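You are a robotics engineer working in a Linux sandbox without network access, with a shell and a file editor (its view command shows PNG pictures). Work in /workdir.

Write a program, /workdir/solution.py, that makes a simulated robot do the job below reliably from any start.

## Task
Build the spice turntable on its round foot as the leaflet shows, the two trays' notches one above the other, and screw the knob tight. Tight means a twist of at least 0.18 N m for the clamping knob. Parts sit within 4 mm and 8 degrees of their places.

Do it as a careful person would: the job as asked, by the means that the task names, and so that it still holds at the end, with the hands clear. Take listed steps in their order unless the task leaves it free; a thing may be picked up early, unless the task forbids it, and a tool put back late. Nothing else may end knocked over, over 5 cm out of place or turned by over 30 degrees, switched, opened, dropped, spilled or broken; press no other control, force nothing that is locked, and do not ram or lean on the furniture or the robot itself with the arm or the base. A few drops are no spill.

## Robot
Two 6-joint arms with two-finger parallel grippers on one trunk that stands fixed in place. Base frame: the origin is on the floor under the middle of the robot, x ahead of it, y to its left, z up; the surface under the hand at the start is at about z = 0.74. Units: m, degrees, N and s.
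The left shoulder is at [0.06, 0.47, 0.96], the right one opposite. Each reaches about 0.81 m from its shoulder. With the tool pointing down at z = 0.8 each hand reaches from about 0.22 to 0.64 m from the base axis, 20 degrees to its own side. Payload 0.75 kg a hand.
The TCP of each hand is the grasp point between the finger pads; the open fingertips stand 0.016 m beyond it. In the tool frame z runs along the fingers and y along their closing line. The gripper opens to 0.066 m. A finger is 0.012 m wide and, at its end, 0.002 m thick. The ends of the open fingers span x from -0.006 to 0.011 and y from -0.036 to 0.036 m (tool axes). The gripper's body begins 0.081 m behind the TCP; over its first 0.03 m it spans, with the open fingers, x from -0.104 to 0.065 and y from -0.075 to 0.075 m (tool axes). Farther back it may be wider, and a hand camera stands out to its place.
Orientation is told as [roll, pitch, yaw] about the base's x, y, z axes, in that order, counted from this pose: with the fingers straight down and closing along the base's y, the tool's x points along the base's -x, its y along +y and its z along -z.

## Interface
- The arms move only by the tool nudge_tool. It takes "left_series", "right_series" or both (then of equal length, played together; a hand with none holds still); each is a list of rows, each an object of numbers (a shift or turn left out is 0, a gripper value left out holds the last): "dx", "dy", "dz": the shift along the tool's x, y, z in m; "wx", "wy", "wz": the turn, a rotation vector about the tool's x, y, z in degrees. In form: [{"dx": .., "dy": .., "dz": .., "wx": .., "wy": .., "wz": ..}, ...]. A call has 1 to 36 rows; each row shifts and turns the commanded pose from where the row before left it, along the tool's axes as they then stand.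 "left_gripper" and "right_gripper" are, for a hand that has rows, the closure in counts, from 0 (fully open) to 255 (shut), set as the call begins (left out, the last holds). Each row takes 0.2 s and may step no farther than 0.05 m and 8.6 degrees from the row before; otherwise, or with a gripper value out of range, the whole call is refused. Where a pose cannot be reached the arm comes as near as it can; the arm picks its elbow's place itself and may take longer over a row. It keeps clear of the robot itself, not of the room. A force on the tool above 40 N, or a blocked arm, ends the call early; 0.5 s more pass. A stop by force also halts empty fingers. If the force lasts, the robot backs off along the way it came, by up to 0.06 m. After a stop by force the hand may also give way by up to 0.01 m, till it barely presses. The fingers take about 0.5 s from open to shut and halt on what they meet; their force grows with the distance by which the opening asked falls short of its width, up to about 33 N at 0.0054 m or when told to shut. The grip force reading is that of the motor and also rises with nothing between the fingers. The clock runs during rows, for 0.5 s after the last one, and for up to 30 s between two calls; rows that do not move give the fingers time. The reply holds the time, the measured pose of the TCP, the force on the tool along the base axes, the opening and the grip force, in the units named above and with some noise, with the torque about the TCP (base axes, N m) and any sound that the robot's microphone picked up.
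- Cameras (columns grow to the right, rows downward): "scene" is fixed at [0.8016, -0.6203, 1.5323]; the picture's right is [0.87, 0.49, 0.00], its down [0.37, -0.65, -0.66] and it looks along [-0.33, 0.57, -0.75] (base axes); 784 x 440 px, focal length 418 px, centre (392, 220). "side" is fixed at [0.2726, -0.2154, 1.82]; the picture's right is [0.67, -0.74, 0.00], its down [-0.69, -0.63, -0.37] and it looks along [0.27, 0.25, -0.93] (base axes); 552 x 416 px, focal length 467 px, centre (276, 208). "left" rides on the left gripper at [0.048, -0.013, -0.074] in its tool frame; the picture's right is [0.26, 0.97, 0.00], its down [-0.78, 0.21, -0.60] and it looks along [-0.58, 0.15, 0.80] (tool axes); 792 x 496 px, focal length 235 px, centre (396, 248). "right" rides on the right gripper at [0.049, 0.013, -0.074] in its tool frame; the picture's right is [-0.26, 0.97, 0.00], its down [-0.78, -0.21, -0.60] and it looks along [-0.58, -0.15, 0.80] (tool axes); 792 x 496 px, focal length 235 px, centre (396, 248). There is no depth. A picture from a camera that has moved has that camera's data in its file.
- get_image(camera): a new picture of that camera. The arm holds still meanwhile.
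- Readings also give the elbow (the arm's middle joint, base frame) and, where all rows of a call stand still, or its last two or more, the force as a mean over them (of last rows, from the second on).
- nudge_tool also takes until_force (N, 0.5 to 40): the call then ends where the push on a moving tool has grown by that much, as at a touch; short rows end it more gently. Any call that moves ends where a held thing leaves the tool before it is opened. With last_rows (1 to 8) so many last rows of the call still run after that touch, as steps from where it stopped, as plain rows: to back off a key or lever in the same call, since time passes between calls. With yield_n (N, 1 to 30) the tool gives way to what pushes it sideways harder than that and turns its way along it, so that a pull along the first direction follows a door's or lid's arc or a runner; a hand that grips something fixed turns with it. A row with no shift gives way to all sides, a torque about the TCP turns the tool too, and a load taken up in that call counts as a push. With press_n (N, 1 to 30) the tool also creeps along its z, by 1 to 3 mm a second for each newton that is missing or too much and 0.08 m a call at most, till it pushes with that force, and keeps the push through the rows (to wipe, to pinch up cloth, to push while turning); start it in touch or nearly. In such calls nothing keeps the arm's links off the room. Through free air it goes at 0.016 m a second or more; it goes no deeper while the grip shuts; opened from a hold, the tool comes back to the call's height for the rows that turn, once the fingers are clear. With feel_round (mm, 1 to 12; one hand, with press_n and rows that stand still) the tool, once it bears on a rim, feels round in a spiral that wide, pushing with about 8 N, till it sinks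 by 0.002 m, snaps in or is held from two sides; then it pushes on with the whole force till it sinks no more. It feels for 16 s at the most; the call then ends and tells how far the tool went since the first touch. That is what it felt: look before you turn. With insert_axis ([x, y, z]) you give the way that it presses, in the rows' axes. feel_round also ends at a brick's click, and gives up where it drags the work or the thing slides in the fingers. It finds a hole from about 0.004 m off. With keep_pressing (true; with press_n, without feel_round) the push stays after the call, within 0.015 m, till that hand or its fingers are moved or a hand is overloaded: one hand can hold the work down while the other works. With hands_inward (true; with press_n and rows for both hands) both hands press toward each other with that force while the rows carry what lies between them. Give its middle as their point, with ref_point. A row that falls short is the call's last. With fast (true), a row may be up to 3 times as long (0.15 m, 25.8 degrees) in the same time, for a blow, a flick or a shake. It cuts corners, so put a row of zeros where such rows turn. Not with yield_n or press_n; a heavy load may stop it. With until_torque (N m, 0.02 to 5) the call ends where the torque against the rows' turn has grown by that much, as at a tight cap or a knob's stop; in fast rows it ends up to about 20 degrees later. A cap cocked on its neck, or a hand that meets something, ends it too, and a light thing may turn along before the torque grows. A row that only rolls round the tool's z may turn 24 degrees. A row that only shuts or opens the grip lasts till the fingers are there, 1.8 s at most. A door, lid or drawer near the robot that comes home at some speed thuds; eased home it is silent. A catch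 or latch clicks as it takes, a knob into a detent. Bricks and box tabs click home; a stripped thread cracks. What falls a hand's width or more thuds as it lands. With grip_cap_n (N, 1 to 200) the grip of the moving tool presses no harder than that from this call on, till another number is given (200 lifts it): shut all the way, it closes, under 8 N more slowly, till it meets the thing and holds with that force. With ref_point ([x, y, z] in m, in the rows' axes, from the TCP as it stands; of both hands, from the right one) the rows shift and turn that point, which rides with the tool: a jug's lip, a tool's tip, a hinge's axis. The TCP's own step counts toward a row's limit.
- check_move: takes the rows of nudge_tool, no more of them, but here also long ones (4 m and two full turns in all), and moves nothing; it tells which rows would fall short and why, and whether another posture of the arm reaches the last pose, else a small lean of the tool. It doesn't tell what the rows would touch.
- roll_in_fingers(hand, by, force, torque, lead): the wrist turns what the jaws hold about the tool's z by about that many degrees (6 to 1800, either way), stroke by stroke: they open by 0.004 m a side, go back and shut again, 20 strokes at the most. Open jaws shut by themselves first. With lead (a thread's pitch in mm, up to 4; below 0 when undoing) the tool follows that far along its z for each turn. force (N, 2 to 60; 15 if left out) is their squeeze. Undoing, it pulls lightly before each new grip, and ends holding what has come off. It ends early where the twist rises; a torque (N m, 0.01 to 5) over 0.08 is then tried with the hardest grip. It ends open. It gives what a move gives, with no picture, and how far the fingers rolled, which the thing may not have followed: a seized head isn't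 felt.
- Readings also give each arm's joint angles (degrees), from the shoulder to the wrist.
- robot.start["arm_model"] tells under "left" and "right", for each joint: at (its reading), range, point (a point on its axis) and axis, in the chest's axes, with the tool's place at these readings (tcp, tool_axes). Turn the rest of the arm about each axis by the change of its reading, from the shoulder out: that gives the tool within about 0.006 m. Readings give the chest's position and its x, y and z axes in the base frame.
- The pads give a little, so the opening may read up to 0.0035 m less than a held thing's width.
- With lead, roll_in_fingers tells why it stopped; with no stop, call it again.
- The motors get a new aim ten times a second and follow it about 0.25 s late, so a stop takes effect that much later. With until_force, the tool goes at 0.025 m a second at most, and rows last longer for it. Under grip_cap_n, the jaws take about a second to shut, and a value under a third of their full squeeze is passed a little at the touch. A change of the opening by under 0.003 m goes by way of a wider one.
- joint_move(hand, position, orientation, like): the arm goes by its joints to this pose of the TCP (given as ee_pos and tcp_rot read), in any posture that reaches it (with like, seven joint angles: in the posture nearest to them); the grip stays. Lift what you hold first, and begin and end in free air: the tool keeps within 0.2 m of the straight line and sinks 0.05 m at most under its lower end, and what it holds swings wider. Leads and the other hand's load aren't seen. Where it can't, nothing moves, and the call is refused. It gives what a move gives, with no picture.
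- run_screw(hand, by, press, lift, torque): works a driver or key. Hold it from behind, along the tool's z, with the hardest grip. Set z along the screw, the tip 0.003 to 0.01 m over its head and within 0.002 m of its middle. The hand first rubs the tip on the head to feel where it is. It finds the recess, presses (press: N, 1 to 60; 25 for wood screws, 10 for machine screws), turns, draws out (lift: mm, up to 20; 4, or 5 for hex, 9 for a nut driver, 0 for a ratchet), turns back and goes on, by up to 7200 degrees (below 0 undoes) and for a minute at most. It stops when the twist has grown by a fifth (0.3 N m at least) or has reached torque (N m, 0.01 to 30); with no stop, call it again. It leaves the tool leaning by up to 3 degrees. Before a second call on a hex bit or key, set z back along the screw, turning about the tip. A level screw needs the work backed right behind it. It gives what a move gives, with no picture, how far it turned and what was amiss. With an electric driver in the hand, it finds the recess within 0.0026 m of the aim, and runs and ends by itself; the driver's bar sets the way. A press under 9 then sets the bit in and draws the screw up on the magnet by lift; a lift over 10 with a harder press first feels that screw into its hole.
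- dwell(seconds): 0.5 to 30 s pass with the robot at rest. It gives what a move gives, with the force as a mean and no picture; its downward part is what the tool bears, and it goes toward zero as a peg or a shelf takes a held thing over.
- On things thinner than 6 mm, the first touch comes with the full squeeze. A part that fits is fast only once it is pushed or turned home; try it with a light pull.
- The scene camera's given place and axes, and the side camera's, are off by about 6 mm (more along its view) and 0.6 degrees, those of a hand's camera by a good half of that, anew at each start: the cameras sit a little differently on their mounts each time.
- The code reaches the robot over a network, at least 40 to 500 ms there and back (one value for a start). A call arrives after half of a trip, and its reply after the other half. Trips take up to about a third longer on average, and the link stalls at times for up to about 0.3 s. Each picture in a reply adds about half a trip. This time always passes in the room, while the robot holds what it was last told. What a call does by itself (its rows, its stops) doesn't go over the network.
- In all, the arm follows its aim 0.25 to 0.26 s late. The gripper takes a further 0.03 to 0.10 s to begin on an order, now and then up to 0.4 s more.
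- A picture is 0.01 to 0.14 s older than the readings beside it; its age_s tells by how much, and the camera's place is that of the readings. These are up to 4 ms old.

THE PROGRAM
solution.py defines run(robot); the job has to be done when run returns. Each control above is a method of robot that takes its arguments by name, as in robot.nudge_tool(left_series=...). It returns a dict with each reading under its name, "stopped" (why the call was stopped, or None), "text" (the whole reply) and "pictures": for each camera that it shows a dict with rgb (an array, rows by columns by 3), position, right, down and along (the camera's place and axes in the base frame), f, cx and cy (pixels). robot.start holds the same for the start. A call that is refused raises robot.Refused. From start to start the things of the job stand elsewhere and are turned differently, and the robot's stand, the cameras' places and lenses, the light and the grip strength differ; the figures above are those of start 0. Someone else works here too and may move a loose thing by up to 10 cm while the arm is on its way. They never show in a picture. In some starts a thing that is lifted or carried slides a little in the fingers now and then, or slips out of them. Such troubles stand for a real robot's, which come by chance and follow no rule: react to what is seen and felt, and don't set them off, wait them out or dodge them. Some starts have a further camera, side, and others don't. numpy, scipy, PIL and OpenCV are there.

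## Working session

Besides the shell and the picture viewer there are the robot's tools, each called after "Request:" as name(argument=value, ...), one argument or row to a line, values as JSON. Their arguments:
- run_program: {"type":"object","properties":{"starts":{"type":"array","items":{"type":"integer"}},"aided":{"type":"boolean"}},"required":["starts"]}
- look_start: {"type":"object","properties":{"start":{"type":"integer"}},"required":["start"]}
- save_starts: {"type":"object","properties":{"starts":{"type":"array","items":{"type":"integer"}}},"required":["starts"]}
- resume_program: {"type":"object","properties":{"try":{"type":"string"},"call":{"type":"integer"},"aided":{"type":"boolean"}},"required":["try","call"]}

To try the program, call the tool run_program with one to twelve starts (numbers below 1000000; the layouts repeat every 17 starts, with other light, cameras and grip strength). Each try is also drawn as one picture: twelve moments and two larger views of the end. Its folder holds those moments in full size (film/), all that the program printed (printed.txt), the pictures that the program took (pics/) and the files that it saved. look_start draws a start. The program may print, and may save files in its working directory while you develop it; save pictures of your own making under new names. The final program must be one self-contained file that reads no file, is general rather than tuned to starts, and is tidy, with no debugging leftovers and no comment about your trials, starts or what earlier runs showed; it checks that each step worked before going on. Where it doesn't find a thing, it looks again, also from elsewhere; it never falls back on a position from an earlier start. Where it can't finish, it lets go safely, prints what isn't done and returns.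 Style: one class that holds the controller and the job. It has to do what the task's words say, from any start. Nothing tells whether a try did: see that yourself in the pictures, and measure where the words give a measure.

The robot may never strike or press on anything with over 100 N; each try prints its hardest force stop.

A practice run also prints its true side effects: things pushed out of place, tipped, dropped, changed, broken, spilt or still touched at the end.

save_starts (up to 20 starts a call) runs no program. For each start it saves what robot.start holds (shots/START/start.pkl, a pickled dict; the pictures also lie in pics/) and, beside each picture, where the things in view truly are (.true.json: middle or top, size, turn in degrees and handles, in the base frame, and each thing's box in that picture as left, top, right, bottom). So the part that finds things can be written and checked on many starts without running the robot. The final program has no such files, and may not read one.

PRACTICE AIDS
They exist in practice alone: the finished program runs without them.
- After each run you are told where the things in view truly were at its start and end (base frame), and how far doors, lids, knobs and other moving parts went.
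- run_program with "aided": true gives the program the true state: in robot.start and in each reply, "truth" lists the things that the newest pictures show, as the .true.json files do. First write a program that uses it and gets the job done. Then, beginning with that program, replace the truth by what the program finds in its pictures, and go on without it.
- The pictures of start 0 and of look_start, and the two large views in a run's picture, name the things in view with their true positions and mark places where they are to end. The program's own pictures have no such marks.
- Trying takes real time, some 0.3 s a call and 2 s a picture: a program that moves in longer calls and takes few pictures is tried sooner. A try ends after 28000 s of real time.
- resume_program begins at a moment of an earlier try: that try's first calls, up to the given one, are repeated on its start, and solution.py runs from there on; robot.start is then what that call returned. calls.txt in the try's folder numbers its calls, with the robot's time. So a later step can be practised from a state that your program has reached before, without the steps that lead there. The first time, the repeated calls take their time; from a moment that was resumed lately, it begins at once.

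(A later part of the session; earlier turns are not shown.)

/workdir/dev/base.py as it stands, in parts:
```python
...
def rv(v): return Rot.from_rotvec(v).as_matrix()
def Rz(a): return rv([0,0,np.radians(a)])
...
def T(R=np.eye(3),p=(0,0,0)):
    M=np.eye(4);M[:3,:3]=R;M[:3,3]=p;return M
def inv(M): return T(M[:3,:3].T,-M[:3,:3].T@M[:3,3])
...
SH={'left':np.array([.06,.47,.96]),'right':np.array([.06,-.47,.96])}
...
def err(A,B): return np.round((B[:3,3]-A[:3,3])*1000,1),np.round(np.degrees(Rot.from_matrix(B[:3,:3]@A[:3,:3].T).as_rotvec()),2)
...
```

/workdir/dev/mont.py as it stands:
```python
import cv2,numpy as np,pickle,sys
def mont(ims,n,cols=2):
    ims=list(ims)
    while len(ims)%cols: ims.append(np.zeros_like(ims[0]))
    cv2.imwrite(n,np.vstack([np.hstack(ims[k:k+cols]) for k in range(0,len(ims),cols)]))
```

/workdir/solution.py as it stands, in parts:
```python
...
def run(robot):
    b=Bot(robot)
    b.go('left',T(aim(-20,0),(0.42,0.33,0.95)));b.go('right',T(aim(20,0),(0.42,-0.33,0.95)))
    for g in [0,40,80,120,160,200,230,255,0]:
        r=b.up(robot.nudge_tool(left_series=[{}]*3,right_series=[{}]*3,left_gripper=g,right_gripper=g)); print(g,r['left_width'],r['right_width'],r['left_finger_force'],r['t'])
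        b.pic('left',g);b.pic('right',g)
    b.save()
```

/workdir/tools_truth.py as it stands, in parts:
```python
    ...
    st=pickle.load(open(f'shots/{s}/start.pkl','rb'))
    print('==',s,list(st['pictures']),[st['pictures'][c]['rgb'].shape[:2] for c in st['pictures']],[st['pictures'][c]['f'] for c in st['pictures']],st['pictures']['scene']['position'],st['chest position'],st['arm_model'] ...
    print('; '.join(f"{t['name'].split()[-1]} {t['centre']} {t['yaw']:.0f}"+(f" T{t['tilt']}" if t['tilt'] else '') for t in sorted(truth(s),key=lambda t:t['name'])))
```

View /workdir/v/a.png

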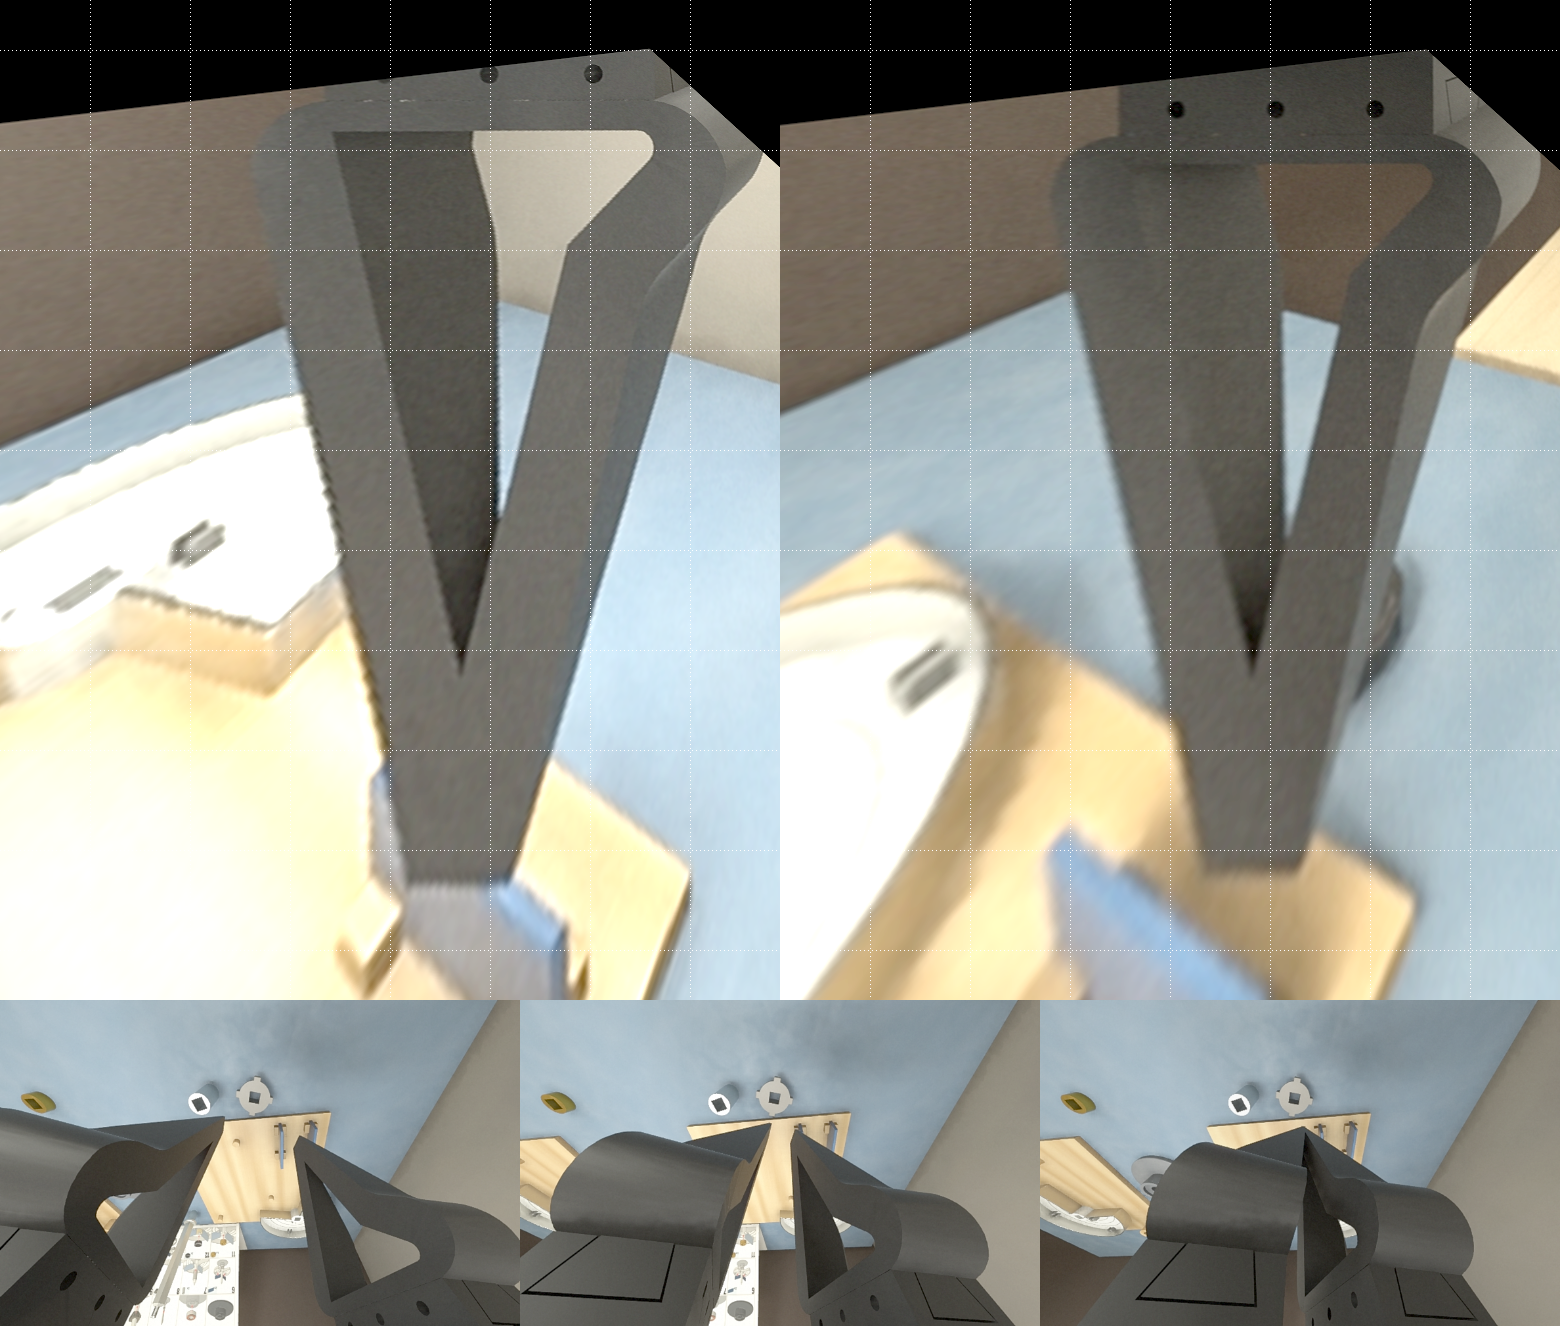

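```bash
mkdir -p /workdir/src; cd /workdir; cat > dev/vis.py <<'E'
import numpy as np, cv2
from types import SimpleNamespace as Bag
from base import *
def unit(v): return v/np.maximum(np.linalg.norm(v,axis=-1,keepdims=True),1e-12)
def carry(M,p): return p@M[:3,:3].T+M[:3,3]
def twist(A,B): return np.r_[B[:3,3]-A[:3,3],Rot.from_matrix(B[:3,:3]@A[:3,:3].T).as_rotvec()]
def twisted(A,d): return T(rv(d[3:])@A[:3,:3],A[:3,3]+d[:3])
def circle(r,z,n=48,x=0,y=0):
    a=np.arange(n)*2*np.pi/n
    return np.c_[x+r*np.cos(a),y+r*np.sin(a),np.full(n,z)]
def square(half,z,n=48):
    c=circle(1.,z,n); c[:,:2]*=half/np.abs(c[:,:2]).max(1,keepdims=True); return c
def loft(rings,caps=False,closed=True):
    rings=[np.asarray(r,float) for r in rings]
    if caps: rings=[rings[0]*0+rings[0].mean(0)]+rings+[rings[-1]*0+rings[-1].mean(0)]
    rings=np.array(rings); a,b=rings[:-1],rings[1:]
    q=np.stack([a,np.roll(a,-1,1),np.roll(b,-1,1),b],2)
    return (q if closed else q[:,:-1]).reshape(-1,4,3)
def lathe(profile,n=48,x=0,y=0): return loft([circle(r,z,n,x,y) for r,z in profile])
def box(x0,x1,y0,y1,z0,z1): return loft([[(x0,y0,z),(x1,y0,z),(x1,y1,z),(x0,y1,z)] for z in (z0,z1)],caps=True)
def shape(solids,marks=()):
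    faces,ends,sides=[],[],[]
    for quads in list(solids)+list(marks):
        n=np.cross(quads[:,2]-quads[:,0],quads[:,3]-quads[:,1])
        solid=len(faces)<len(solids)
        if solid and np.sum(n*(quads.mean(1)-quads.mean((0,1))))<0: quads,n=quads[:,::-1],-n
        keep=np.linalg.norm(n,axis=1)>1e-6; quads,n=quads[keep],unit(n[keep])
        if solid: faces.append(quads)
        found={}
        keys=np.round(quads*1e4+.123).astype(int).tolist()
        for q,k,m in zip(quads,keys,n):
            for i in range(4):
                a,b=tuple(k[i-1]),tuple(k[i])
                if a!=b: found.setdefault(frozenset((a,b)),[q[[i-1,i]]]).append(m)
        for e in found.values():
            if len(e)==2 or e[1]@e[2]<.99999: ends.append(e[0]); sides.append([e[1],e[-1]])
    ends,sides,faces=np.array(ends)/1000,np.array(sides),np.concatenate(faces)/1000
    cuts=np.ceil(np.linalg.norm(ends[:,1]-ends[:,0],axis=1)/.01234).astype(int)
    which=np.repeat(np.arange(len(ends)),cuts); k=np.concatenate([np.arange(c) for c in cuts])
    step=(ends[which,1]-ends[which,0])/cuts[which,None]; sides=sides[which]
    bend=np.sum(sides[:,0]*sides[:,1],1)
    lo,hi=faces.min((0,1)),faces.max((0,1))
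    normals=unit(np.cross(faces[:,2]-faces[:,0],faces[:,3]-faces[:,1]))
    return Bag(start=ends[which,0]+k[:,None]*step,step=step,sides=sides,sharp=(bend<.8)|(bend>.99999),mark=bend>.99999,faces=faces,normals=normals,
               levels=np.einsum('ijk,ik->ij',faces,normals).min(1),middle=(lo+hi)/2,radius=np.linalg.norm(faces-(lo+hi)/2,axis=2).max())
def project(view,P,M=None):
    M=view.pose if M is None else M
    Q=(P-M[:3,3])@M[:3,:3]
    return Q[...,:2]/np.maximum(Q[...,2:],1e-3)*view.f+view.centre,Q[...,2]
def inside(view,uv,z,m=3):
    h,w=view.img.shape[:2]
    return (z>.004)&(uv[...,0]>m)&(uv[...,0]<w-1-m)&(uv[...,1]>m)&(uv[...,1]<h-1-m)
def hidden(eye,P,things):
    out=np.zeros(len(P),bool); ray=P-eye; far=np.linalg.norm(ray,axis=1); ray=ray/far[:,None]
    for t in things:
        s=t.shape; c=carry(t.pose,s.middle)-eye; along=np.clip(ray@c,0,far)
        ix=np.flatnonzero(~out&(np.linalg.norm(ray*along[:,None]-c,axis=1)<s.radius))
        if not len(ix): continue
        back=inv(t.pose); e=carry(back,eye); p=carry(back,P[ix])
        front=s.normals@e>s.levels; F=s.faces[front]-e
        walls=unit(np.cross(F,np.roll(F,-1,1))).astype(np.float32); d=(p-e).astype(np.float32)
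        hit=p.astype(np.float32)@s.normals[front].T.astype(np.float32)<(s.levels[front]-3e-4).astype(np.float32)
        for k in range(4): hit&=d@walls[:,k].T<=1e-7
        out[ix]=hit.any(1)
    return out
def outline(view,thing,blockers,most=260,gap=3.):
    s=thing.shape; eye=carry(inv(thing.pose),view.pose[:3,3])
    facing=np.einsum('ijk,ik->ij',s.sides,unit(eye-s.start)); front=facing>0
    rim=front[:,0]!=front[:,1]
    ix=np.flatnonzero(rim|(s.sharp&(facing.min(1)>.08)))
    a,za=project(view,carry(thing.pose,s.start[ix])); b,zb=project(view,carry(thing.pose,s.start[ix]+s.step[ix]))
    ok=(inside(view,a,za)|inside(view,b,zb))&(np.minimum(za,zb)>.004)
    ix,d=ix[ok],(b-a)[ok]; length=np.linalg.norm(d,axis=1); run=np.cumsum(length)
    total=run[-1] if len(run) else 0; gap=max(gap,total/(2*most))
    at=np.arange(gap/2,total,gap); k=np.searchsorted(run,at); part=1-(run[k]-at)/length[k]
    local=s.start[ix[k]]+part[:,None]*s.step[ix[k]]; P=carry(thing.pose,local)
    keep=inside(view,*project(view,P))&~hidden(view.pose[:3,3],P,blockers)
    k=k[keep]
    return Bag(view=view,thing=thing,local=local[keep],normal=unit(d[k])[:,::-1]*[1,-1],rim=rim[ix[k]],edge=ix[k],part=part[keep],gap=gap)
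def seek(view,uv,normal,spread):
    half=int(2.5*spread+3); t=np.arange(-half,half+1,dtype=np.float32); prof=0
    for side in (-1.2,0,1.2):
        m=((uv+side*normal[:,::-1]*[1,-1])[:,None]+t[:,None]*normal[:,None]).astype(np.float32)
        prof=prof+cv2.remap(view.img,m,None,cv2.INTER_LINEAR,borderMode=cv2.BORDER_REPLICATE)/3
    g=np.sqrt(np.mean((prof[:,2:]-prof[:,:-2])**2,2))
    l,c,r=g[:,:-2],g[:,1:-1],g[:,2:]; t=t[2:-2]
    clear=c/(2.5+prof[:,2:-2].mean(2)*.035)
    score=((c>=l)&(c>r)&(clear>.7))*np.sqrt(np.minimum(clear,8))*np.exp(-.5*(t/spread)**2)
    i=np.arange(len(uv)); k=score.argmax(1); l,c,r=l[i,k],c[i,k],r[i,k]
    off=t[k]+np.clip(.5*(l-r)/np.minimum(l-2*c+r,-1e-6),-.5,.5)
    return off,np.clip(clear[i,k]/3,0,1)*(score[i,k]>0)
def view_of(p):
    return Bag(img=cv2.GaussianBlur(p['rgb'].astype(np.float32),(0,0),.6),rgb=p['rgb'],f=p['f'],centre=np.array([p['cx']-.5,p['cy']-.5]),
               pose=T(Rot.from_matrix(np.c_[p['right'],p['down'],p['along']]).as_matrix(),p['position']),parent=None)
def slope(o):
    v=o.view; P=carry(o.thing.pose,o.local); uv,z=project(v,P)
    g=np.c_[o.normal*v.f,-np.sum(o.normal*(uv-v.centre),1)]/z[:,None]@v.pose[:3,:3].T
    return P,uv,g
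def draw(view,things,k=2,blockers=None,col=(0,255,0)):
    im=cv2.resize(np.ascontiguousarray(view.rgb[...,::-1]),None,fx=k,fy=k,interpolation=cv2.INTER_CUBIC); im=(255*(im/255.)**.75).astype(np.uint8)
    for t in things:
        o=outline(view,t,blockers or things,most=3000,gap=5./k)
        for u in (project(view,carry(t.pose,o.local))[0]+.5)*k-.5: cv2.circle(im,(int(round(u[0])),int(round(u[1]))),0 if k<2 else 1,col,-1)
    return im
E
cat > dev/pm.py <<'E'
from vis import *
P0=dict(
finger=dict(ax=-2.9,tz=16,bx=7.1,cx=-11.0,cz=-50.8,cr=6.9,dx=20,dr=6.9,ex=20.8,ez=-41.8,fx=18.9,fz=-37.8,hx=2,hz=-3.5,ix=-10.2,iz=-54.9,jx=18.3,kx=11.8,kz=-44.1,t0=18,t1=18,t2=17,t3=13,t4=7,t5=2,y0=0,sx=4.3,sz=-60.4,sd=10,sr=1.,c0=-11.4,c1=20),
foot=dict(r=70,h=8,ch=1,rb=27,hb=16,top=46,rp=22.5,zp=40,rh=10.5),
bearing=dict(r=22,h=16,ri=10.5,a=13,b=19),
pole=dict(rp=10,zp=34,rf=17,zf=40,s=8,zs=212,st=6,zt=215,rs=5,top=230),
support=dict(r=24,h=26,zc=18,rb=15,zb=6,s=8.5,fw=4,fr=29,fz=17,fi=15,fzi=6,ft=25.5),
tube=dict(r=14.5,h=60,s=8.5),collar=dict(r=16,h=16,s=8.5),
knob=dict(r=21,rv=19.7,z0=6,z1=22,rt=17,h=24,rb=12),
divider=dict(l=40,t=2.5,h=38),
tray=dict(r=105,ri=102,h=24,fl=4,rh=17,hh=26,s=8.5,w0=0,w1=3,a=45,b=62,c=80,rw=1,b0=23,b1=35,b2=88,b3=100,g=3,bw=7,bh=14),
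board=dict(x=150,y=165,h=12,dx=-60,dy=-115,dd=55,b0=20,b1=36,g=3,bw=10,bh=21))
def arcp(x,z,r,angs): return [(x+r*np.cos(np.radians(a)),z+r*np.sin(np.radians(a))) for a in angs]
def build(kind,p,side=1):
    p=Bag(**p)
    if kind=='finger':
        far=arcp(p.cx,p.cz,p.cr,(167,190,215,240,270)); near=arcp(p.dx,p.cz,p.dr,(-90,-60,-35,-10,10,28,45))
        on=lambda a,b,z:(np.interp(z,[a[1],b[1]],[a[0],b[0]]),z)
        A,B,F,H,I,K=(p.ax,p.tz),(p.bx,p.tz),(p.fx,p.fz),(p.hx,p.hz),(p.ix,p.iz),(p.kx,p.kz)
        outer=[A]+[on(far[0],A,z) for z in (-3.5,-20,-35,-45)]+far+near+[(p.ex,p.ez),F]+[on(F,B,z) for z in (-35,-20,-3.5)]+[B]
        inner=[H,H]+[on(I,H,z) for z in (-20,-35,-45)]+[I]*5+arcp(p.jx,p.iz+1.7,1.7,(-90,-60,-35,-10,10,28,45))+[K,K]+[on(K,H,z) for z in (-35,-20)]+[H,H]
        th=lambda z:np.interp(z,[-58,-45,-35,-20,-3.5,16],[p.t0,p.t1,p.t2,p.t3,p.t4,p.t5])
        ring=lambda pts,k:[(x,side*(p.y0+k*th(z)),z) for x,z in pts]
        holes=[loft([circle(p.sr,0,12),circle(0,0,12)])[:,::-side][...,[0,2,1]]+[p.sx+k*p.sd,side*p.y0,p.sz] for k in (-1,0,1)]
        return shape([loft([ring(outer,0),ring(outer,1),ring(inner,1),ring(inner,0),ring(outer,0)]),box(p.c0,p.c1,side*p.y0,side*(p.y0+p.t0),-80,p.cz-p.cr)],holes)
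    if kind=='foot': return shape([lathe([(0,0),(p.r,0),(p.r,p.h),(p.rb,p.hb),(p.rb,p.top),(p.rp,p.top),(p.rp,p.zp),(p.rh,p.zp),(p.rh,15),(0,15)],64)])
    if kind=='bearing': return shape([lathe([(p.r,0),(p.r,p.h),(p.ri,p.h),(p.ri,0),(p.r,0)])],[lathe([(p.b,p.h),(p.a,p.h)])])
    if kind=='pole': return shape([lathe([(0,0),(p.rp,0),(p.rp,p.zp),(p.rf,p.zp),(p.rf,p.zf),(0,p.zf)],32),loft([square(p.s,p.zf,8),square(p.s,p.zs,8),square(p.st,p.zt,8)],True),lathe([(0,p.zt),(p.rs,p.zt),(p.rs,p.top),(0,p.top)],24)])
    if kind in('tube','collar'): return shape([loft([circle(p.r,0),circle(p.r,p.h),square(p.s,p.h),square(p.s,0),circle(p.r,0)])])
    if kind=='support':
        fin=loft([[(p.fi-2,y,p.fzi),(p.fr,y,p.fz),(p.fr,y,p.ft),(p.fi-2,y,p.ft)] for y in (-p.fw,p.fw)],True)
        return shape([loft([circle(p.rb,0),circle(p.rb,p.zb),circle(p.r,p.zc),circle(p.r,p.h),square(p.s,p.h),square(p.s,0),circle(p.rb,0)])]+[fin@Rz(a).T for a in (0,90,180,270)])
    if kind=='knob':
        lob=lambda z:circle(np.tile([p.r,p.rv],12),z,24)
        return shape([loft([lob(p.z0),lob(p.z1)],True),lathe([(0,p.z1),(p.rt,p.z1),(p.rt,p.h),(0,p.h)],32),lathe([(0,0),(p.rb,0),(p.rb,p.z0),(0,p.z0)],32)])
    if kind=='divider': return shape([box(-p.l,p.l,-p.t,p.t,0,p.h)])
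    if kind=='tray':
        arc=lambda prof:loft([(circle(r,z,72)@Rz(0).T)[:55] for r,z in prof],closed=False)
        sol=[arc([(10,0),(p.r,0),(p.r,p.h),(p.ri,p.h),(p.ri,p.fl),(10,p.fl)]),loft([circle(p.rh,0),circle(p.rh,p.hh),square(p.s,p.hh),square(p.s,0),circle(p.rh,0)]),
             box(15,p.r,p.w0,p.w1,0,p.h),box(-p.w1,-p.w0,-p.r,-15,0,p.h)]
        sol+=[box(a,b,s*p.g,s*p.bw,p.fl,p.bh)@Rz(t).T for a,b in((p.b0,p.b1),(p.b2,p.b3)) for s in(-1,1) for t in (90,180)]
        return shape(sol,[arc([(r+p.rw,p.fl),(r-p.rw,p.fl)]) for r in (p.a,p.b,p.c)])
    if kind=='board': return shape([box(-p.x,p.x,-p.y,p.y,0,p.h)]+[box(side*(p.dx-k*p.dd)+s*p.g,side*(p.dx-k*p.dd)+s*p.bw,p.dy+e*p.b0,p.dy+e*p.b1,p.h,p.bh) for k in(0,1) for s in(-1,1) for e in(-1,1)])
def from_truth(tr,P=P0):
    out=[]
    for t in tr:
        k=t['name'].split()[-1]
        if k not in P: continue
        side=1 if t['centre'][1]>0 else -1
        out.append(Bag(kind=k,side=side,shape=build(k,P[k],side),pose=T(Rz(t['yaw']),[*t['centre'][:2],t['foot_top_z'][0]]),tilt=t['tilt']))
    return out
def bundle(pairs,free,P,kinds,spreads,psig=2.,fixed=(),verbose=True):
    "pairs: (view,thing,blockers); free: nodes with .sig,.prior; views may share .node"
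    names=[(k,n) for k in kinds for n in P[k] if (k,n) not in fixed]; col={id(n):6*i for i,n in enumerate(free)}; N=6*len(free)
    things={id(t):t for _,t,_ in pairs}.values()
    for sp in spreads:
        cache={}
        def sh(t,n=None):
            key=(t.kind,t.side if t.kind in('finger','board') else 1,n)
            if key not in cache:
                q=dict(P[t.kind])
                if n: q[n]+=.002
                cache[key]=build(t.kind,q,key[1])
            return cache[key]
        for t in things:
            if t.kind in kinds: t.shape=sh(t)
        H=np.zeros((N+len(names),)*2); b=np.zeros(len(H)); res=[]
        for v,t,bl in pairs:
            node=getattr(v,'node',v); v.pose=node.pose
            o=outline(v,t,bl,most=500)
            if len(o.local)<5: continue
            X,uv,g=slope(o); off,w=seek(v,uv,o.normal,sp); w=w/(1+(off/(.4*sp))**2)**2/max(1,sp*.7)**2
            J=np.zeros((len(X),len(H)))
            for n,s in((t,1),(node,-1)):
                if id(n) in col: J[:,col[id(n)]:col[id(n)]+6]=s*np.c_[g,np.cross(X-n.pose[:3,3],g)]
            for i,(k,n) in enumerate(names):
                if k==t.kind:
                    s2=sh(t,n)
                    if len(s2.start)!=len(t.shape.start): continue
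                    d=(s2.start[o.edge]+o.part[:,None]*s2.step[o.edge]-o.local)/.002
                    if np.abs(d).max()<.02: J[:,N+i]=np.sum(g*(d@t.pose[:3,:3].T),1)
            nz=np.flatnonzero(np.abs(J).sum(0)); J=J[:,nz]
            H[np.ix_(nz,nz)]+=J.T@(J*w[:,None]); b[nz]+=J.T@(w*off); res.append(np.abs(off[w>0]))
        for n in free:
            i=col[id(n)]; I=np.diag(1/np.asarray(n.sig)**2); H[i:i+6,i:i+6]+=I; b[i:i+6]+=I@twist(n.pose,n.prior)
        for i,(k,n) in enumerate(names): H[N+i,N+i]+=1/psig**2; b[N+i]+=(P0[k][n]-P[k][n])/psig**2
        d=np.linalg.solve(H,b)
        for n in free: n.pose=twisted(n.pose,d[col[id(n)]:col[id(n)]+6])
        for i,(k,n) in enumerate(names): P[k][n]+=d[N+i]
        if verbose and res: print(sp,'median',np.median(np.concatenate(res)).round(3),end='; ')
    for v,t,bl in pairs: v.pose=getattr(v,'node',v).pose
    for t in things:
        if t.kind in kinds: t.shape=build(t.kind,P[t.kind],t.side)
    if verbose:
        sd=np.sqrt(np.diag(np.linalg.inv(H)))[N:]
        for k in kinds: print('\n',k,' '.join(f'{n}={P[k][n]:.2f}({s:.2f})' for (kk,n),s in zip(names,sd) if kk==k))
def quality(v,things,bl=None):
    n=m=0
    for t in things:
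        o=outline(v,t,bl or things)
        if len(o.local)<3: continue
        off,w=seek(v,slope(o)[1],o.normal,1.5); n+=len(w); m+=np.sum(np.minimum(2*w,1)*(np.abs(off)<1))
    return m/max(n,1)
E
cat > /tmp/a.py <<'E'
import sys;sys.path.insert(0,'dev')
from mont import *
from pm import *
import copy
P=copy.deepcopy(P0)
FS={s:build('finger',P['finger'],s) for s in (-1,1)}
def fingers(w): return [Bag(kind='finger',side=s,shape=FS[s],pose=T(p=(0,s*w/2,0))) for s in (-1,1)]
pairs=[];nodes=[];show=[]
def add(pics,h):
    node=None
    for p,st in pics:
        v=view_of(p); v.pose=inv(pose(st,h))@v.pose; F=fingers(st[h+'_width'])
        if node is None:
            best=None; rng=np.random.default_rng(0); given=v.pose
            for k in range(12):
                node=Bag(pose=T(p=rng.normal(0,.003,3)*(k>0))@given,prior=given,sig=[.004]*3+[.006]*3,h=h); v.node=node
                bundle([(v,f,F) for f in F],[node],P,[],[16,12,8,6,4,3,2,2],verbose=False); q=quality(v,F)
                if best is None or q>best[0]: best=(q,node)
                if q>.5: break
            node=best[1]; print(h,k,round(best[0],2),*err(node.prior,node.pose)); nodes.append(node)
        v.node=node; pairs.extend((v,f,F) for f in F); show.append((v,F))
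for s in (0,2,11):
    L=pickle.load(open(f'runs/005_start{s}/log.pkl','rb'))
    for h in SH: add([(l['pic'],l['st']) for l in L if l['cam']==h][:7:2],h)
bundle(pairs,nodes,P,['finger'],[10,8,6,5,4,3,3,2,2,2,1.5,1.5,1.5],fixed=[('finger','tz'),('finger','ax')],psig=1)
for n in nodes: print(*err(n.prior,n.pose))
pickle.dump(P,open('dev/P.pkl','wb'))
mont([draw(*show[i],k=1) for i in (0,2,8,11)],'v/a.png')
E
time python3 /tmp/a.py
```

```text
left 11 0.31 [-3.8 -1.6  0.6] [-0.03  0.02 -0.62]
right 11 0.18 [-4.1 -2.4  0. ] [-0.05  0.2  -0.05]
left 11 0.21 [-4.  -1.6 -0.1] [-0.1   0.02 -0.07]
right 11 0.23 [-4.5 -1.5  1. ] [-0.37  0.22  0.05]
left 11 0.32 [-1.9 -0.5  0.5] [ 0.52  0.38 -0.42]
right 11 0.36 [-2.8 -0.8  0.4] [ 0.23  0.48 -0.  ]
10 median 4.546; 8 median 3.826; 6 median 3.118; 5 median 2.811; 4 median 2.451; 3 median 2.028; 3 median 2.048; 2 median 1.746; 2 median 1.748; 2 median 1.752; 1.5 median 1.298; 1.5 median 1.308; 1.5 median 1.303; 
 finger bx=6.90(0.15) cx=-10.02(0.15) cz=-51.12(0.19) cr=7.04(0.03) dx=20.78(0.14) dr=6.99(0.04) ex=21.23(0.18) ez=-42.69(0.23) fx=19.69(0.23) fz=-37.58(0.78) hx=2.08(0.12) hz=-4.00(0.28) ix=-9.57(0.13) iz=-55.18(0.19) jx=18.73(0.13) kx=12.14(0.13) kz=-44.06(0.22) t0=17.98(0.02) t1=17.99(0.13) t2=17.09(0.09) t3=13.07(0.12) t4=7.66(0.17) t5=1.45(0.28) y0=0.22(0.02) sx=4.30(1.00) sz=-60.40(1.00) sd=10.00(1.00) sr=1.00(1.00) c0=-10.37(0.14) c1=20.62(0.13)
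[-3.1 -2.1  0.7] [-0.56 -0.38 -0.82]
[-3.4 -1.8  0.1] [ 0.39 -0.25  0.21]
[-3.3 -1.8 -0.5] [-0.23  0.04 -0.09]
[-3.9 -1.6  0.5] [-0.4   0.07 -0.34]
[-0.9 -0.3 -0.6] [ 0.83  0.76 -0.32]
[-1.9 -1.  -0.4] [ 0.08  0.64 -0.32]
real	0m10.032s
user	0m9.961s
sys	0m0.188s
```

View /workdir/v/a.png

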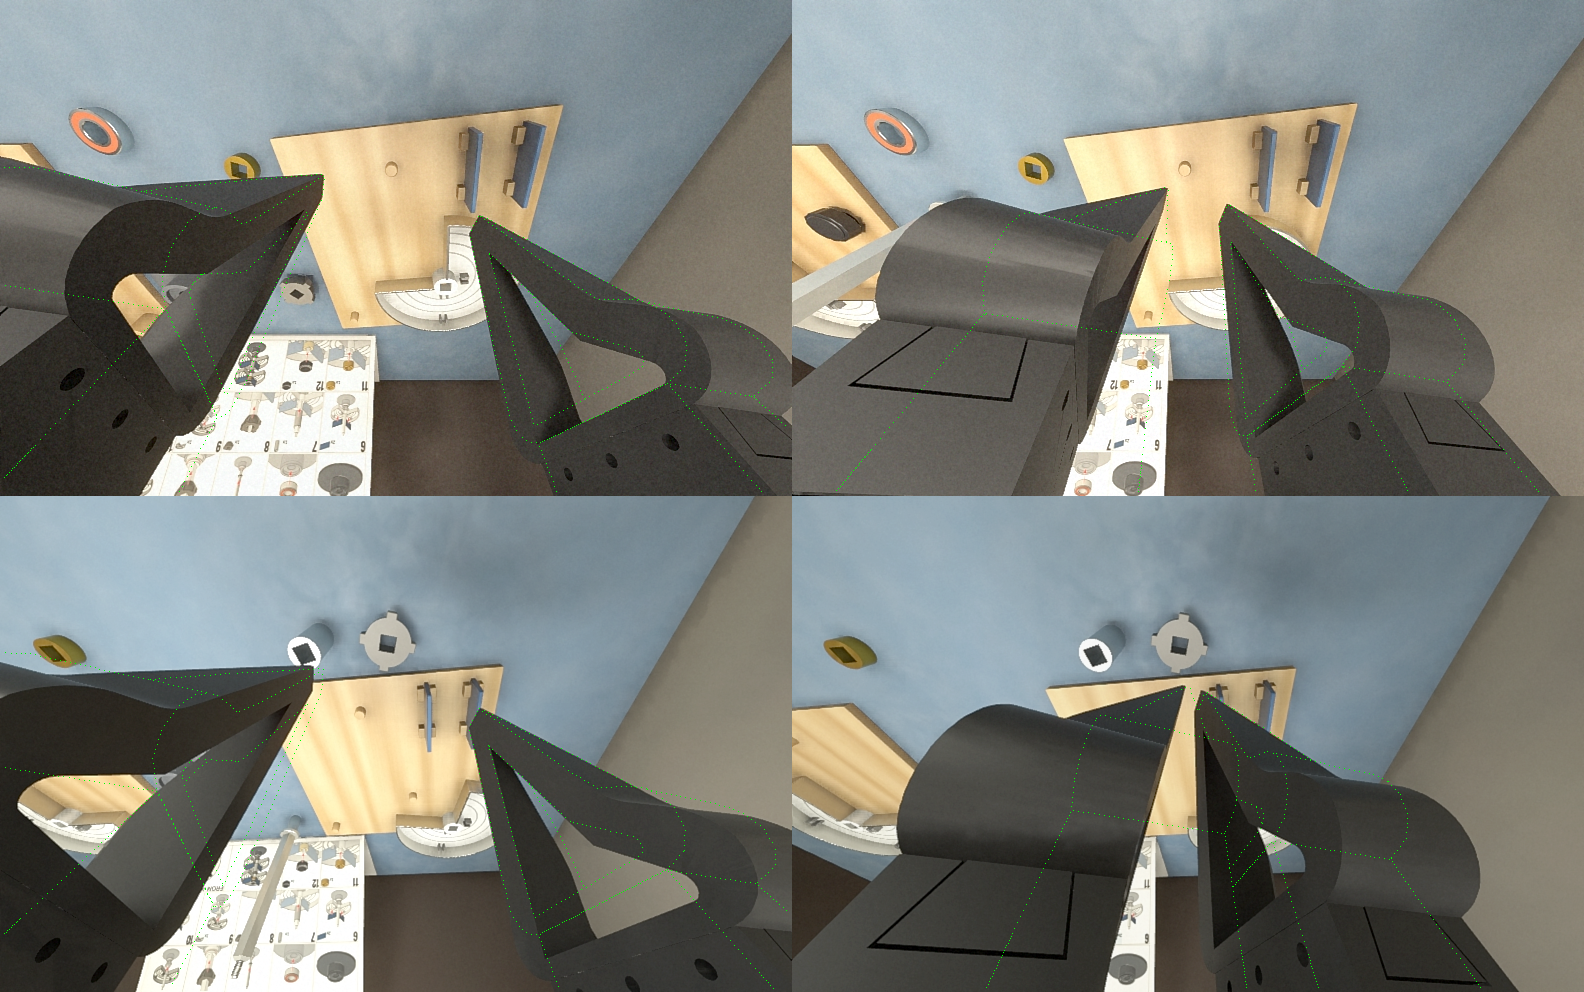

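```bash
cd /workdir; cat > /tmp/b.py <<'E'
import sys;sys.path.insert(0,'dev')
from pm import *
from scipy.optimize import least_squares
L=pickle.load(open(f'runs/005_start0/log.pkl','rb'))
v=view_of(L[0]['pic']); v.pose=inv(pose(L[0]['st'],'left'))@v.pose
O=dict(h1=[(65.9,1,671,441),(65.9,-1,72,379),(25,1,562,430),(25,-1,301,404)],h2=[(65.9,1,611,460),(65.9,-1,120,419),(25,1,516,454)],h3=[(65.9,1,568,473),(65.9,-1,151,444),(25,1,483,469)],
B=[(65.9,1,480,216),(65.9,-1,323,175),(25,1,435,205),(25,-1,375,188)],A=[(65.9,1,470,233),(65.9,-1,322,197)],H=[(65.9,1,490,253),(65.9,-1,303,211)],
C=[(65.9,1,692,404),(65.9,-1,77,322),(25,1,582,392),(25,-1,285,344)],Co=[(25,1,683,403),(25,-1,91,319)])
def f(x):
    M=v.pose.copy();M[1,3]=x[0]/1000;r=[]
    for i,(k,o) in enumerate(O.items()):
        p=x[1+3*i:4+3*i]
        for w,s,a,b in o: r+=list(project(v,np.array([p[0],s*(p[1]+w/2),p[2]])/1000,M)[0]-[a,b])
    return r
s=least_squares(f,[-13]+[0,0,-30]*len(O));print(np.round(s.fun,1),s.x[0],v.pose[:3,3])
for k,p in zip(O,s.x[1:].reshape(-1,3)):print(k,p.round(1))
E
python3 /tmp/b.py
```

```text
[ 8.9  1.2  8.   1.8 -1.9 -0.  -6.5 -1.3  0.3  0.4 -0.5  0.7 -0.9 -1.6
  0.1  0.7 -0.2  0.4 -0.3 -1.3  0.3 -0.9 -1.   0.8 -0.5 -1.3 -0.   0.9
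  0.1 -0.6 -0.1  0.6  0.  -0.1 -0.   0.1  0.1 -0.4 -3.1 -2.2 -4.3 -3.9
  0.5  4.5  0.3 -1.8 -0.2  1.2] -13.866651710283575 [ 0.04867434 -0.01378166 -0.07431853]
h1 [ 17.2   4.7 -63.6]
h2 [  2.2   7.7 -62.6]
h3 [ -9.6   7.5 -62.5]
B [11.2 -0.1 13.3]
A [ 2.7 -0.9 12.4]
H [ 5.4  1.1 -4.9]
C [ 21.2   7.  -59.7]
Co [ 21.   26.4 -59.4]
```

```bash
cd /workdir; python3 - <<'E'
import re
s=open('dev/pm.py').read()
s=re.sub(r"finger=dict\(.*\n","finger=dict(ax=-2.5,tz=16,bx=7.1,cx=-18.0,cz=-48.5,cr=8,dx=17.2,dr=8,ex=18.8,ez=-38.6,fx=16.8,fz=-33.8,hx=1.4,hz=-1.5,ix=-18.2,iz=-53.2,jx=15.3,kx=9,kz=-41.1,t0=19.5,t1=19.5,t2=18,t3=14,t4=8,t5=2,y0=0,y1=7.3,sx=-1.8,sz=-59.5,sd=11.8,sr=1.1,c0=-20,c1=17.2),\n",s)
s=s.replace("side*(p.y0+k*th(z))","side*(lean(z)+k*th(z))").replace("        th=lambda","        lean=lambda z:p.y0+p.y1*(16-z)/75\n        th=lambda")
s=s.replace("(-35,-20,-3.5)","(-30,-20,-3.5)").replace("on(K,H,z) for z in (-35,-20)","on(K,H,z) for z in (-30,-20)").replace("-20,-35,-45","-20,-30,-42").replace("[-58,-45,-35,-20","[-57,-42,-30,-20")
s=s.replace("[:,::-side][...,[0,2,1]]+[p.sx+k*p.sd,side*p.y0,p.sz]","[:,::side][...,[0,2,1]]*[-1,1,1]+[p.sx+k*p.sd,side*lean(p.sz),p.sz]")
s=s.replace("box(p.c0,p.c1,side*p.y0,side*(p.y0+p.t0),-80,p.cz-p.cr)","loft([ring([(p.c0,-80),(p.c1,-80),(p.c1,p.cz-p.cr),(p.c0,p.cz-p.cr)],k) for k in (0,1)],True)")
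open('dev/pm.py','w').write(s)
E
sed -i 's/\[10,8,6,5,4,3,3,2,2,2,1.5,1.5,1.5\]/[16,16,12,12,10,10,8,8,6,6,5,4,3,3,2,2,2,1.5,1.5,1.5]/; s/psig=1)/psig=2)/' /tmp/a.py; python3 /tmp/a.py
```

```text
left 11 0.45 [-3.3 -0.5 -0.1] [-0.05 -0.14 -0.35]
right 11 0.2 [ 0.  -2.   1.2] [-0.13 -0.12 -0.09]
left 11 0.2 [-2.8 -1.4  0.9] [-0.1   0.15  0.25]
right 11 0.3 [-3.7  0.7 -0.6] [-0.23 -0.21 -0.35]
left 11 0.34 [ 1.3 -2.6 -0.4] [-0.29  0.04 -0.15]
right 11 0.34 [ 0.2  0.7 -2. ] [ 0.02  0.49 -0.25]
16 median 4.795; 16 median 3.989; 12 median 2.989; 12 median 2.886; 10 median 2.537; 10 median 2.488; 8 median 2.185; 8 median 2.161; 6 median 1.938; 6 median 1.928; 5 median 1.728; 4 median 1.501; 3 median 1.232; 3 median 1.213; 2 median 1.079; 2 median 1.06; 2 median 1.038; 1.5 median 0.87; 1.5 median 0.869; 1.5 median 0.866; 
 finger bx=7.56(0.12) cx=-19.05(0.15) cz=-49.68(0.15) cr=6.84(0.02) dx=20.17(0.12) dr=6.84(0.02) ex=17.95(0.25) ez=-37.50(0.28) fx=18.70(0.13) fz=-35.39(0.37) hx=0.81(0.10) hz=-0.81(0.18) ix=-18.12(0.13) iz=-54.56(0.15) jx=15.71(0.12) kx=9.68(0.12) kz=-44.29(0.16) t0=19.48(0.02) t1=18.07(0.07) t2=15.20(0.07) t3=11.75(0.08) t4=6.95(0.12) t5=-0.08(0.05) y0=0.09(0.03) y1=7.47(0.04) sx=-1.80(2.00) sz=-59.50(2.00) sd=11.80(2.00) sr=1.10(2.00) c0=-19.95(0.13) c1=17.88(0.12)
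[-2.6 -0.7 -0.2] [-0.06 -0.29 -0.38]
[-0.3 -2.5  1.2] [-0.01 -0.82 -0.19]
[-2.2 -1.4  1.9] [-0.67 -0.97  0.16]
[-3.2  1.3 -0.8] [-0.19 -0.27 -0.28]
[ 2.5 -3.5 -2.4] [ 0.09 -0.18 -0.5 ]
[ 1.9  2.1 -3. ] [ 0.31 -0.2  -0.11]
```

View /workdir/v/a.png

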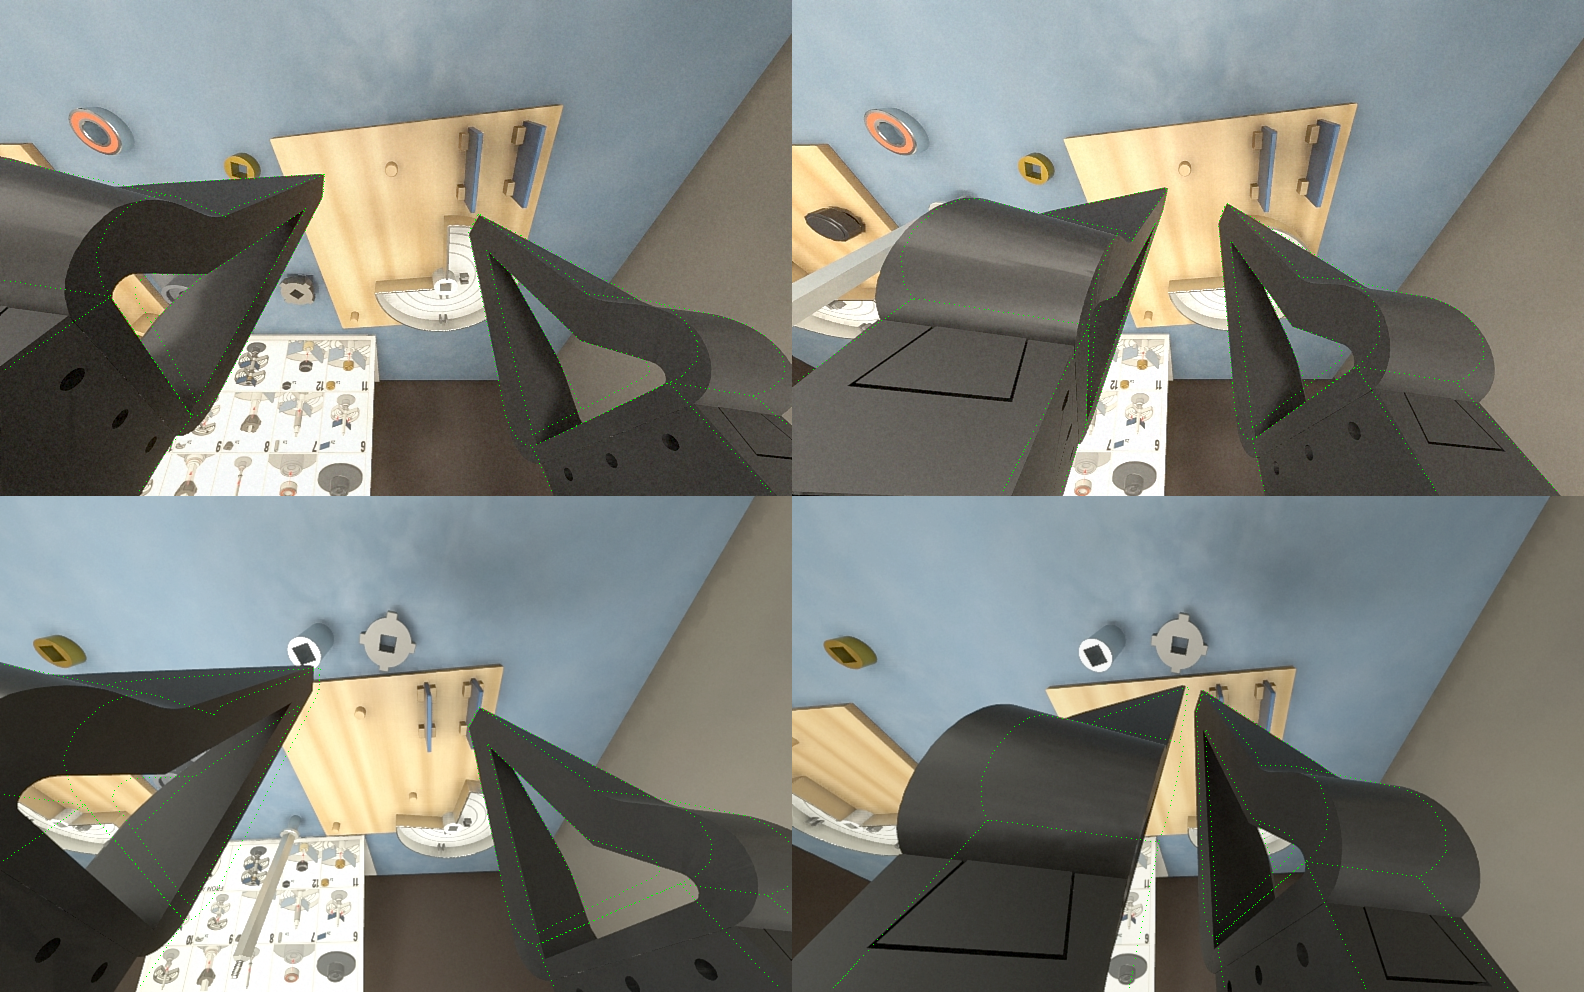

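```bash
cd /workdir; python3 - <<'E'
s=open('dev/vis.py').read()
s=s.replace("(s.sharp&(facing.min(1)>.08)))","(s.sharp&(facing.min(1)>.08))|s.mark)")
open('dev/vis.py','w').write(s)
s=open('dev/pm.py').read()
s=s.replace("cx=-18.0,cz=-48.5,cr=8,dx=17.2,dr=8,ex=18.8,ez=-38.6,fx=16.8,fz=-33.8,hx=1.4,hz=-1.5,ix=-18.2,iz=-53.2,jx=15.3,kx=9,kz=-41.1,t0=19.5,t1=19.5,t2=18,t3=14,t4=8,t5=2,y0=0,y1=7.3,sx=-1.8,sz=-59.5,sd=11.8,sr=1.1,c0=-20,c1=17.2",
"cx=-19.5,cz=-51.4,cr=8.5,dx=19,dr=8.5,ex=20.2,ez=-41.6,fx=17.8,fz=-36.8,hx=.8,hz=-1,ix=-18.1,iz=-56.3,jx=16.7,kx=9.7,kz=-44.3,t0=19.5,t1=19,t2=17,t3=14,t4=8,t5=1,y0=0,y1=7.4,sx=-.4,sz=-62.8,sd=11.8,sr=1.1,c0=-20,c1=18.6")
s=s.replace("arcp(p.dx,p.cz,p.dr,","arcp(p.dx,p.cz-p.cr+p.dr,p.dr,")
s+='''
from scipy.optimize import minimize
def mount_guess(v,F,down):
    "v.pose in tool frame"
    g=cv2.resize(v.img.max(2),None,fx=.25,fy=.25,interpolation=cv2.INTER_AREA)
    yy,xx=np.mgrid[:g.shape[0],:g.shape[1]]
    ray=unit(np.stack([(xx*4+1.5-v.centre[0])/v.f,(yy*4+1.5-v.centre[1])/v.f,xx*0+1],-1))@v.pose[:3,:3].T
    tab=ray@down>.55; thr=.55*np.percentile(g[tab],65)
    dark=np.clip(3*(thr-g)/thr,-1,1); dark=np.where(tab,dark,np.minimum(dark,0))
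    Q=np.concatenate([carry(f.pose,f.shape.faces[:72]) for f in F])
    def cost(d):
        uv,z=project(v,Q,T(p=d)@v.pose); m=np.zeros(g.shape,np.uint8)
        for q in np.clip((uv-1.5)*4,-3e4,3e4).astype(np.int32): cv2.fillConvexPoly(m,q,1,8,4)
        return -dark[m>0].sum()
    r=min((minimize(cost,np.zeros(3),method='Nelder-Mead',options=dict(initial_simplex=np.r_[np.zeros((1,3)),np.eye(3)*s],xatol=1e-4,fatol=2)) for s in (.005,-.005)),key=lambda r:r.fun)
    return T(p=r.x)@v.pose
'''
open('dev/pm.py','w').write(s)
E
cat > /tmp/a.py <<'E'
import sys;sys.path.insert(0,'dev')
from mont import *
from pm import *
import copy
P=copy.deepcopy(P0)
def fingers(w): return [Bag(kind='finger',side=s,shape=FS[s],pose=T(p=(0,s*w/2,0))) for s in (-1,1)]
pairs=[];nodes=[];show=[]
def add(pics,h):
    node=None
    for p,st in pics:
        v=view_of(p); v.pose=inv(pose(st,h))@v.pose; F=fingers(st[h+'_width'])
        if node is None:
            node=Bag(pose=mount_guess(v,F,[0,0,1]),prior=v.pose,sig=[.004]*3+[.006]*3,h=h); v.node=node;node.g=node.pose;node.v=v;node.F=F
            bundle([(v,f,F) for f in F],[node],P,[],[8,6,4,3,2,2],verbose=False); nodes.append(node)
        v.node=node; pairs.extend((v,f,F) for f in F); show.append((v,F))
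FS={s:build('finger',P['finger'],s) for s in (-1,1)}
for s in (0,2,11):
    L=pickle.load(open(f'runs/005_start{s}/log.pkl','rb'))
    for h in SH: add([(l['pic'],l['st']) for l in L if l['cam']==h][:7:2],h)
bundle(pairs,nodes,P,['finger'],[10,10,8,8,6,6,5,4,3,3,2,2,2,1.5,1.5,1.5],fixed=[('finger','tz'),('finger','ax')],psig=2,verbose=False)
FS={s:build('finger',P['finger'],s) for s in (-1,1)}
for s in range(20):
    if s in (0,2,11): continue
    st=pickle.load(open(f'shots/{s}/start.pkl','rb'))
    for h in SH: add([(st['pictures'][h],st)],h)
bundle(pairs,nodes,P,['finger'],[6,5,4,3,3,2,2,2,1.5,1.5,1.5],psig=20)
E_=np.array([np.concatenate(err(n.prior,n.pose)) for n in nodes])
print(E_[:10]);print(E_[::2].mean(0).round(2),E_[1::2].mean(0).round(2),E_.std(0).round(2));print([round(float(quality(n.v,n.F)),2) for n in nodes])
pickle.dump(P,open('dev/P.pkl','wb'))
mont([draw(*show[i],k=1) for i in (0,2,8,11)],'v/a.png')
E
time python3 /tmp/a.py
```

```text
6 median 0.545; 5 median 0.509; 4 median 0.479; 3 median 0.442; 3 median 0.421; 2 median 0.418; 2 median 0.385; 2 median 0.376; 1.5 median 0.346; 1.5 median 0.373; 1.5 median 0.341; 
 finger ax=-1.40(0.63) tz=17.37(0.15) bx=8.37(0.63) cx=-19.56(0.63) cz=-50.80(0.15) cr=6.61(0.03) dx=18.77(0.63) dr=9.12(0.01) ex=23.88(0.63) ez=-42.13(0.15) fx=19.29(0.63) fz=-37.17(0.15) hx=2.15(0.63) hz=-0.19(0.15) ix=-17.63(0.63) iz=-54.14(0.14) jx=18.08(0.63) kx=10.43(0.63) kz=-41.70(0.15) t0=19.00(0.01) t1=18.99(0.03) t2=18.23(0.04) t3=14.69(0.07) t4=9.07(0.07) t5=1.82(0.09) y0=0.13(0.02) y1=7.75(0.02) sx=-0.01(0.63) sz=-60.46(0.14) sd=12.10(0.01) sr=1.08(0.00) c0=-19.14(0.63) c1=19.19(0.63)
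[[-1.9  -0.5   2.1   0.02 -0.19 -0.33]
 [-2.6  -4.2   2.    0.11 -0.24 -0.01]
 [-3.8   1.2   6.4  -0.04 -0.33  0.24]
 [-2.4   1.2   1.5  -0.29 -0.25 -0.29]
 [ 3.8  -2.7  -2.5   0.4   0.12 -0.04]
 [ 2.9   1.9  -3.2   0.14  0.2  -0.22]
 [ 3.7  -2.5   1.8   0.08 -0.04 -0.07]
 [ 1.3  -1.7  -0.7   0.03  0.16 -0.3 ]
 [-4.1  -0.2   5.7   0.14 -0.22  0.14]
 [ 2.    2.    3.2  -0.01 -0.39 -0.35]]
[-0.23 -0.11  2.61  0.05 -0.13  0.03] [ 0.19 -0.3   2.62  0.   -0.15 -0.02] [3.17 1.76 3.53 0.19 0.2  0.21]
[0.66, 0.59, 0.65, 0.6, 0.6, 0.63, 0.71, 0.62, 0.66, 0.55, 0.65, 0.58, 0.68, 0.65, 0.66, 0.64, 0.67, 0.66, 0.67, 0.34, 0.68, 0.66, 0.63, 0.66, 0.65, 0.65, 0.69, 0.65, 0.72, 0.57, 0.69, 0.57, 0.7, 0.67, 0.64, 0.6, 0.57, 0.61, 0.67, 0.58]
real	0m22.710s
user	0m38.373s
sys	0m0.499s
```

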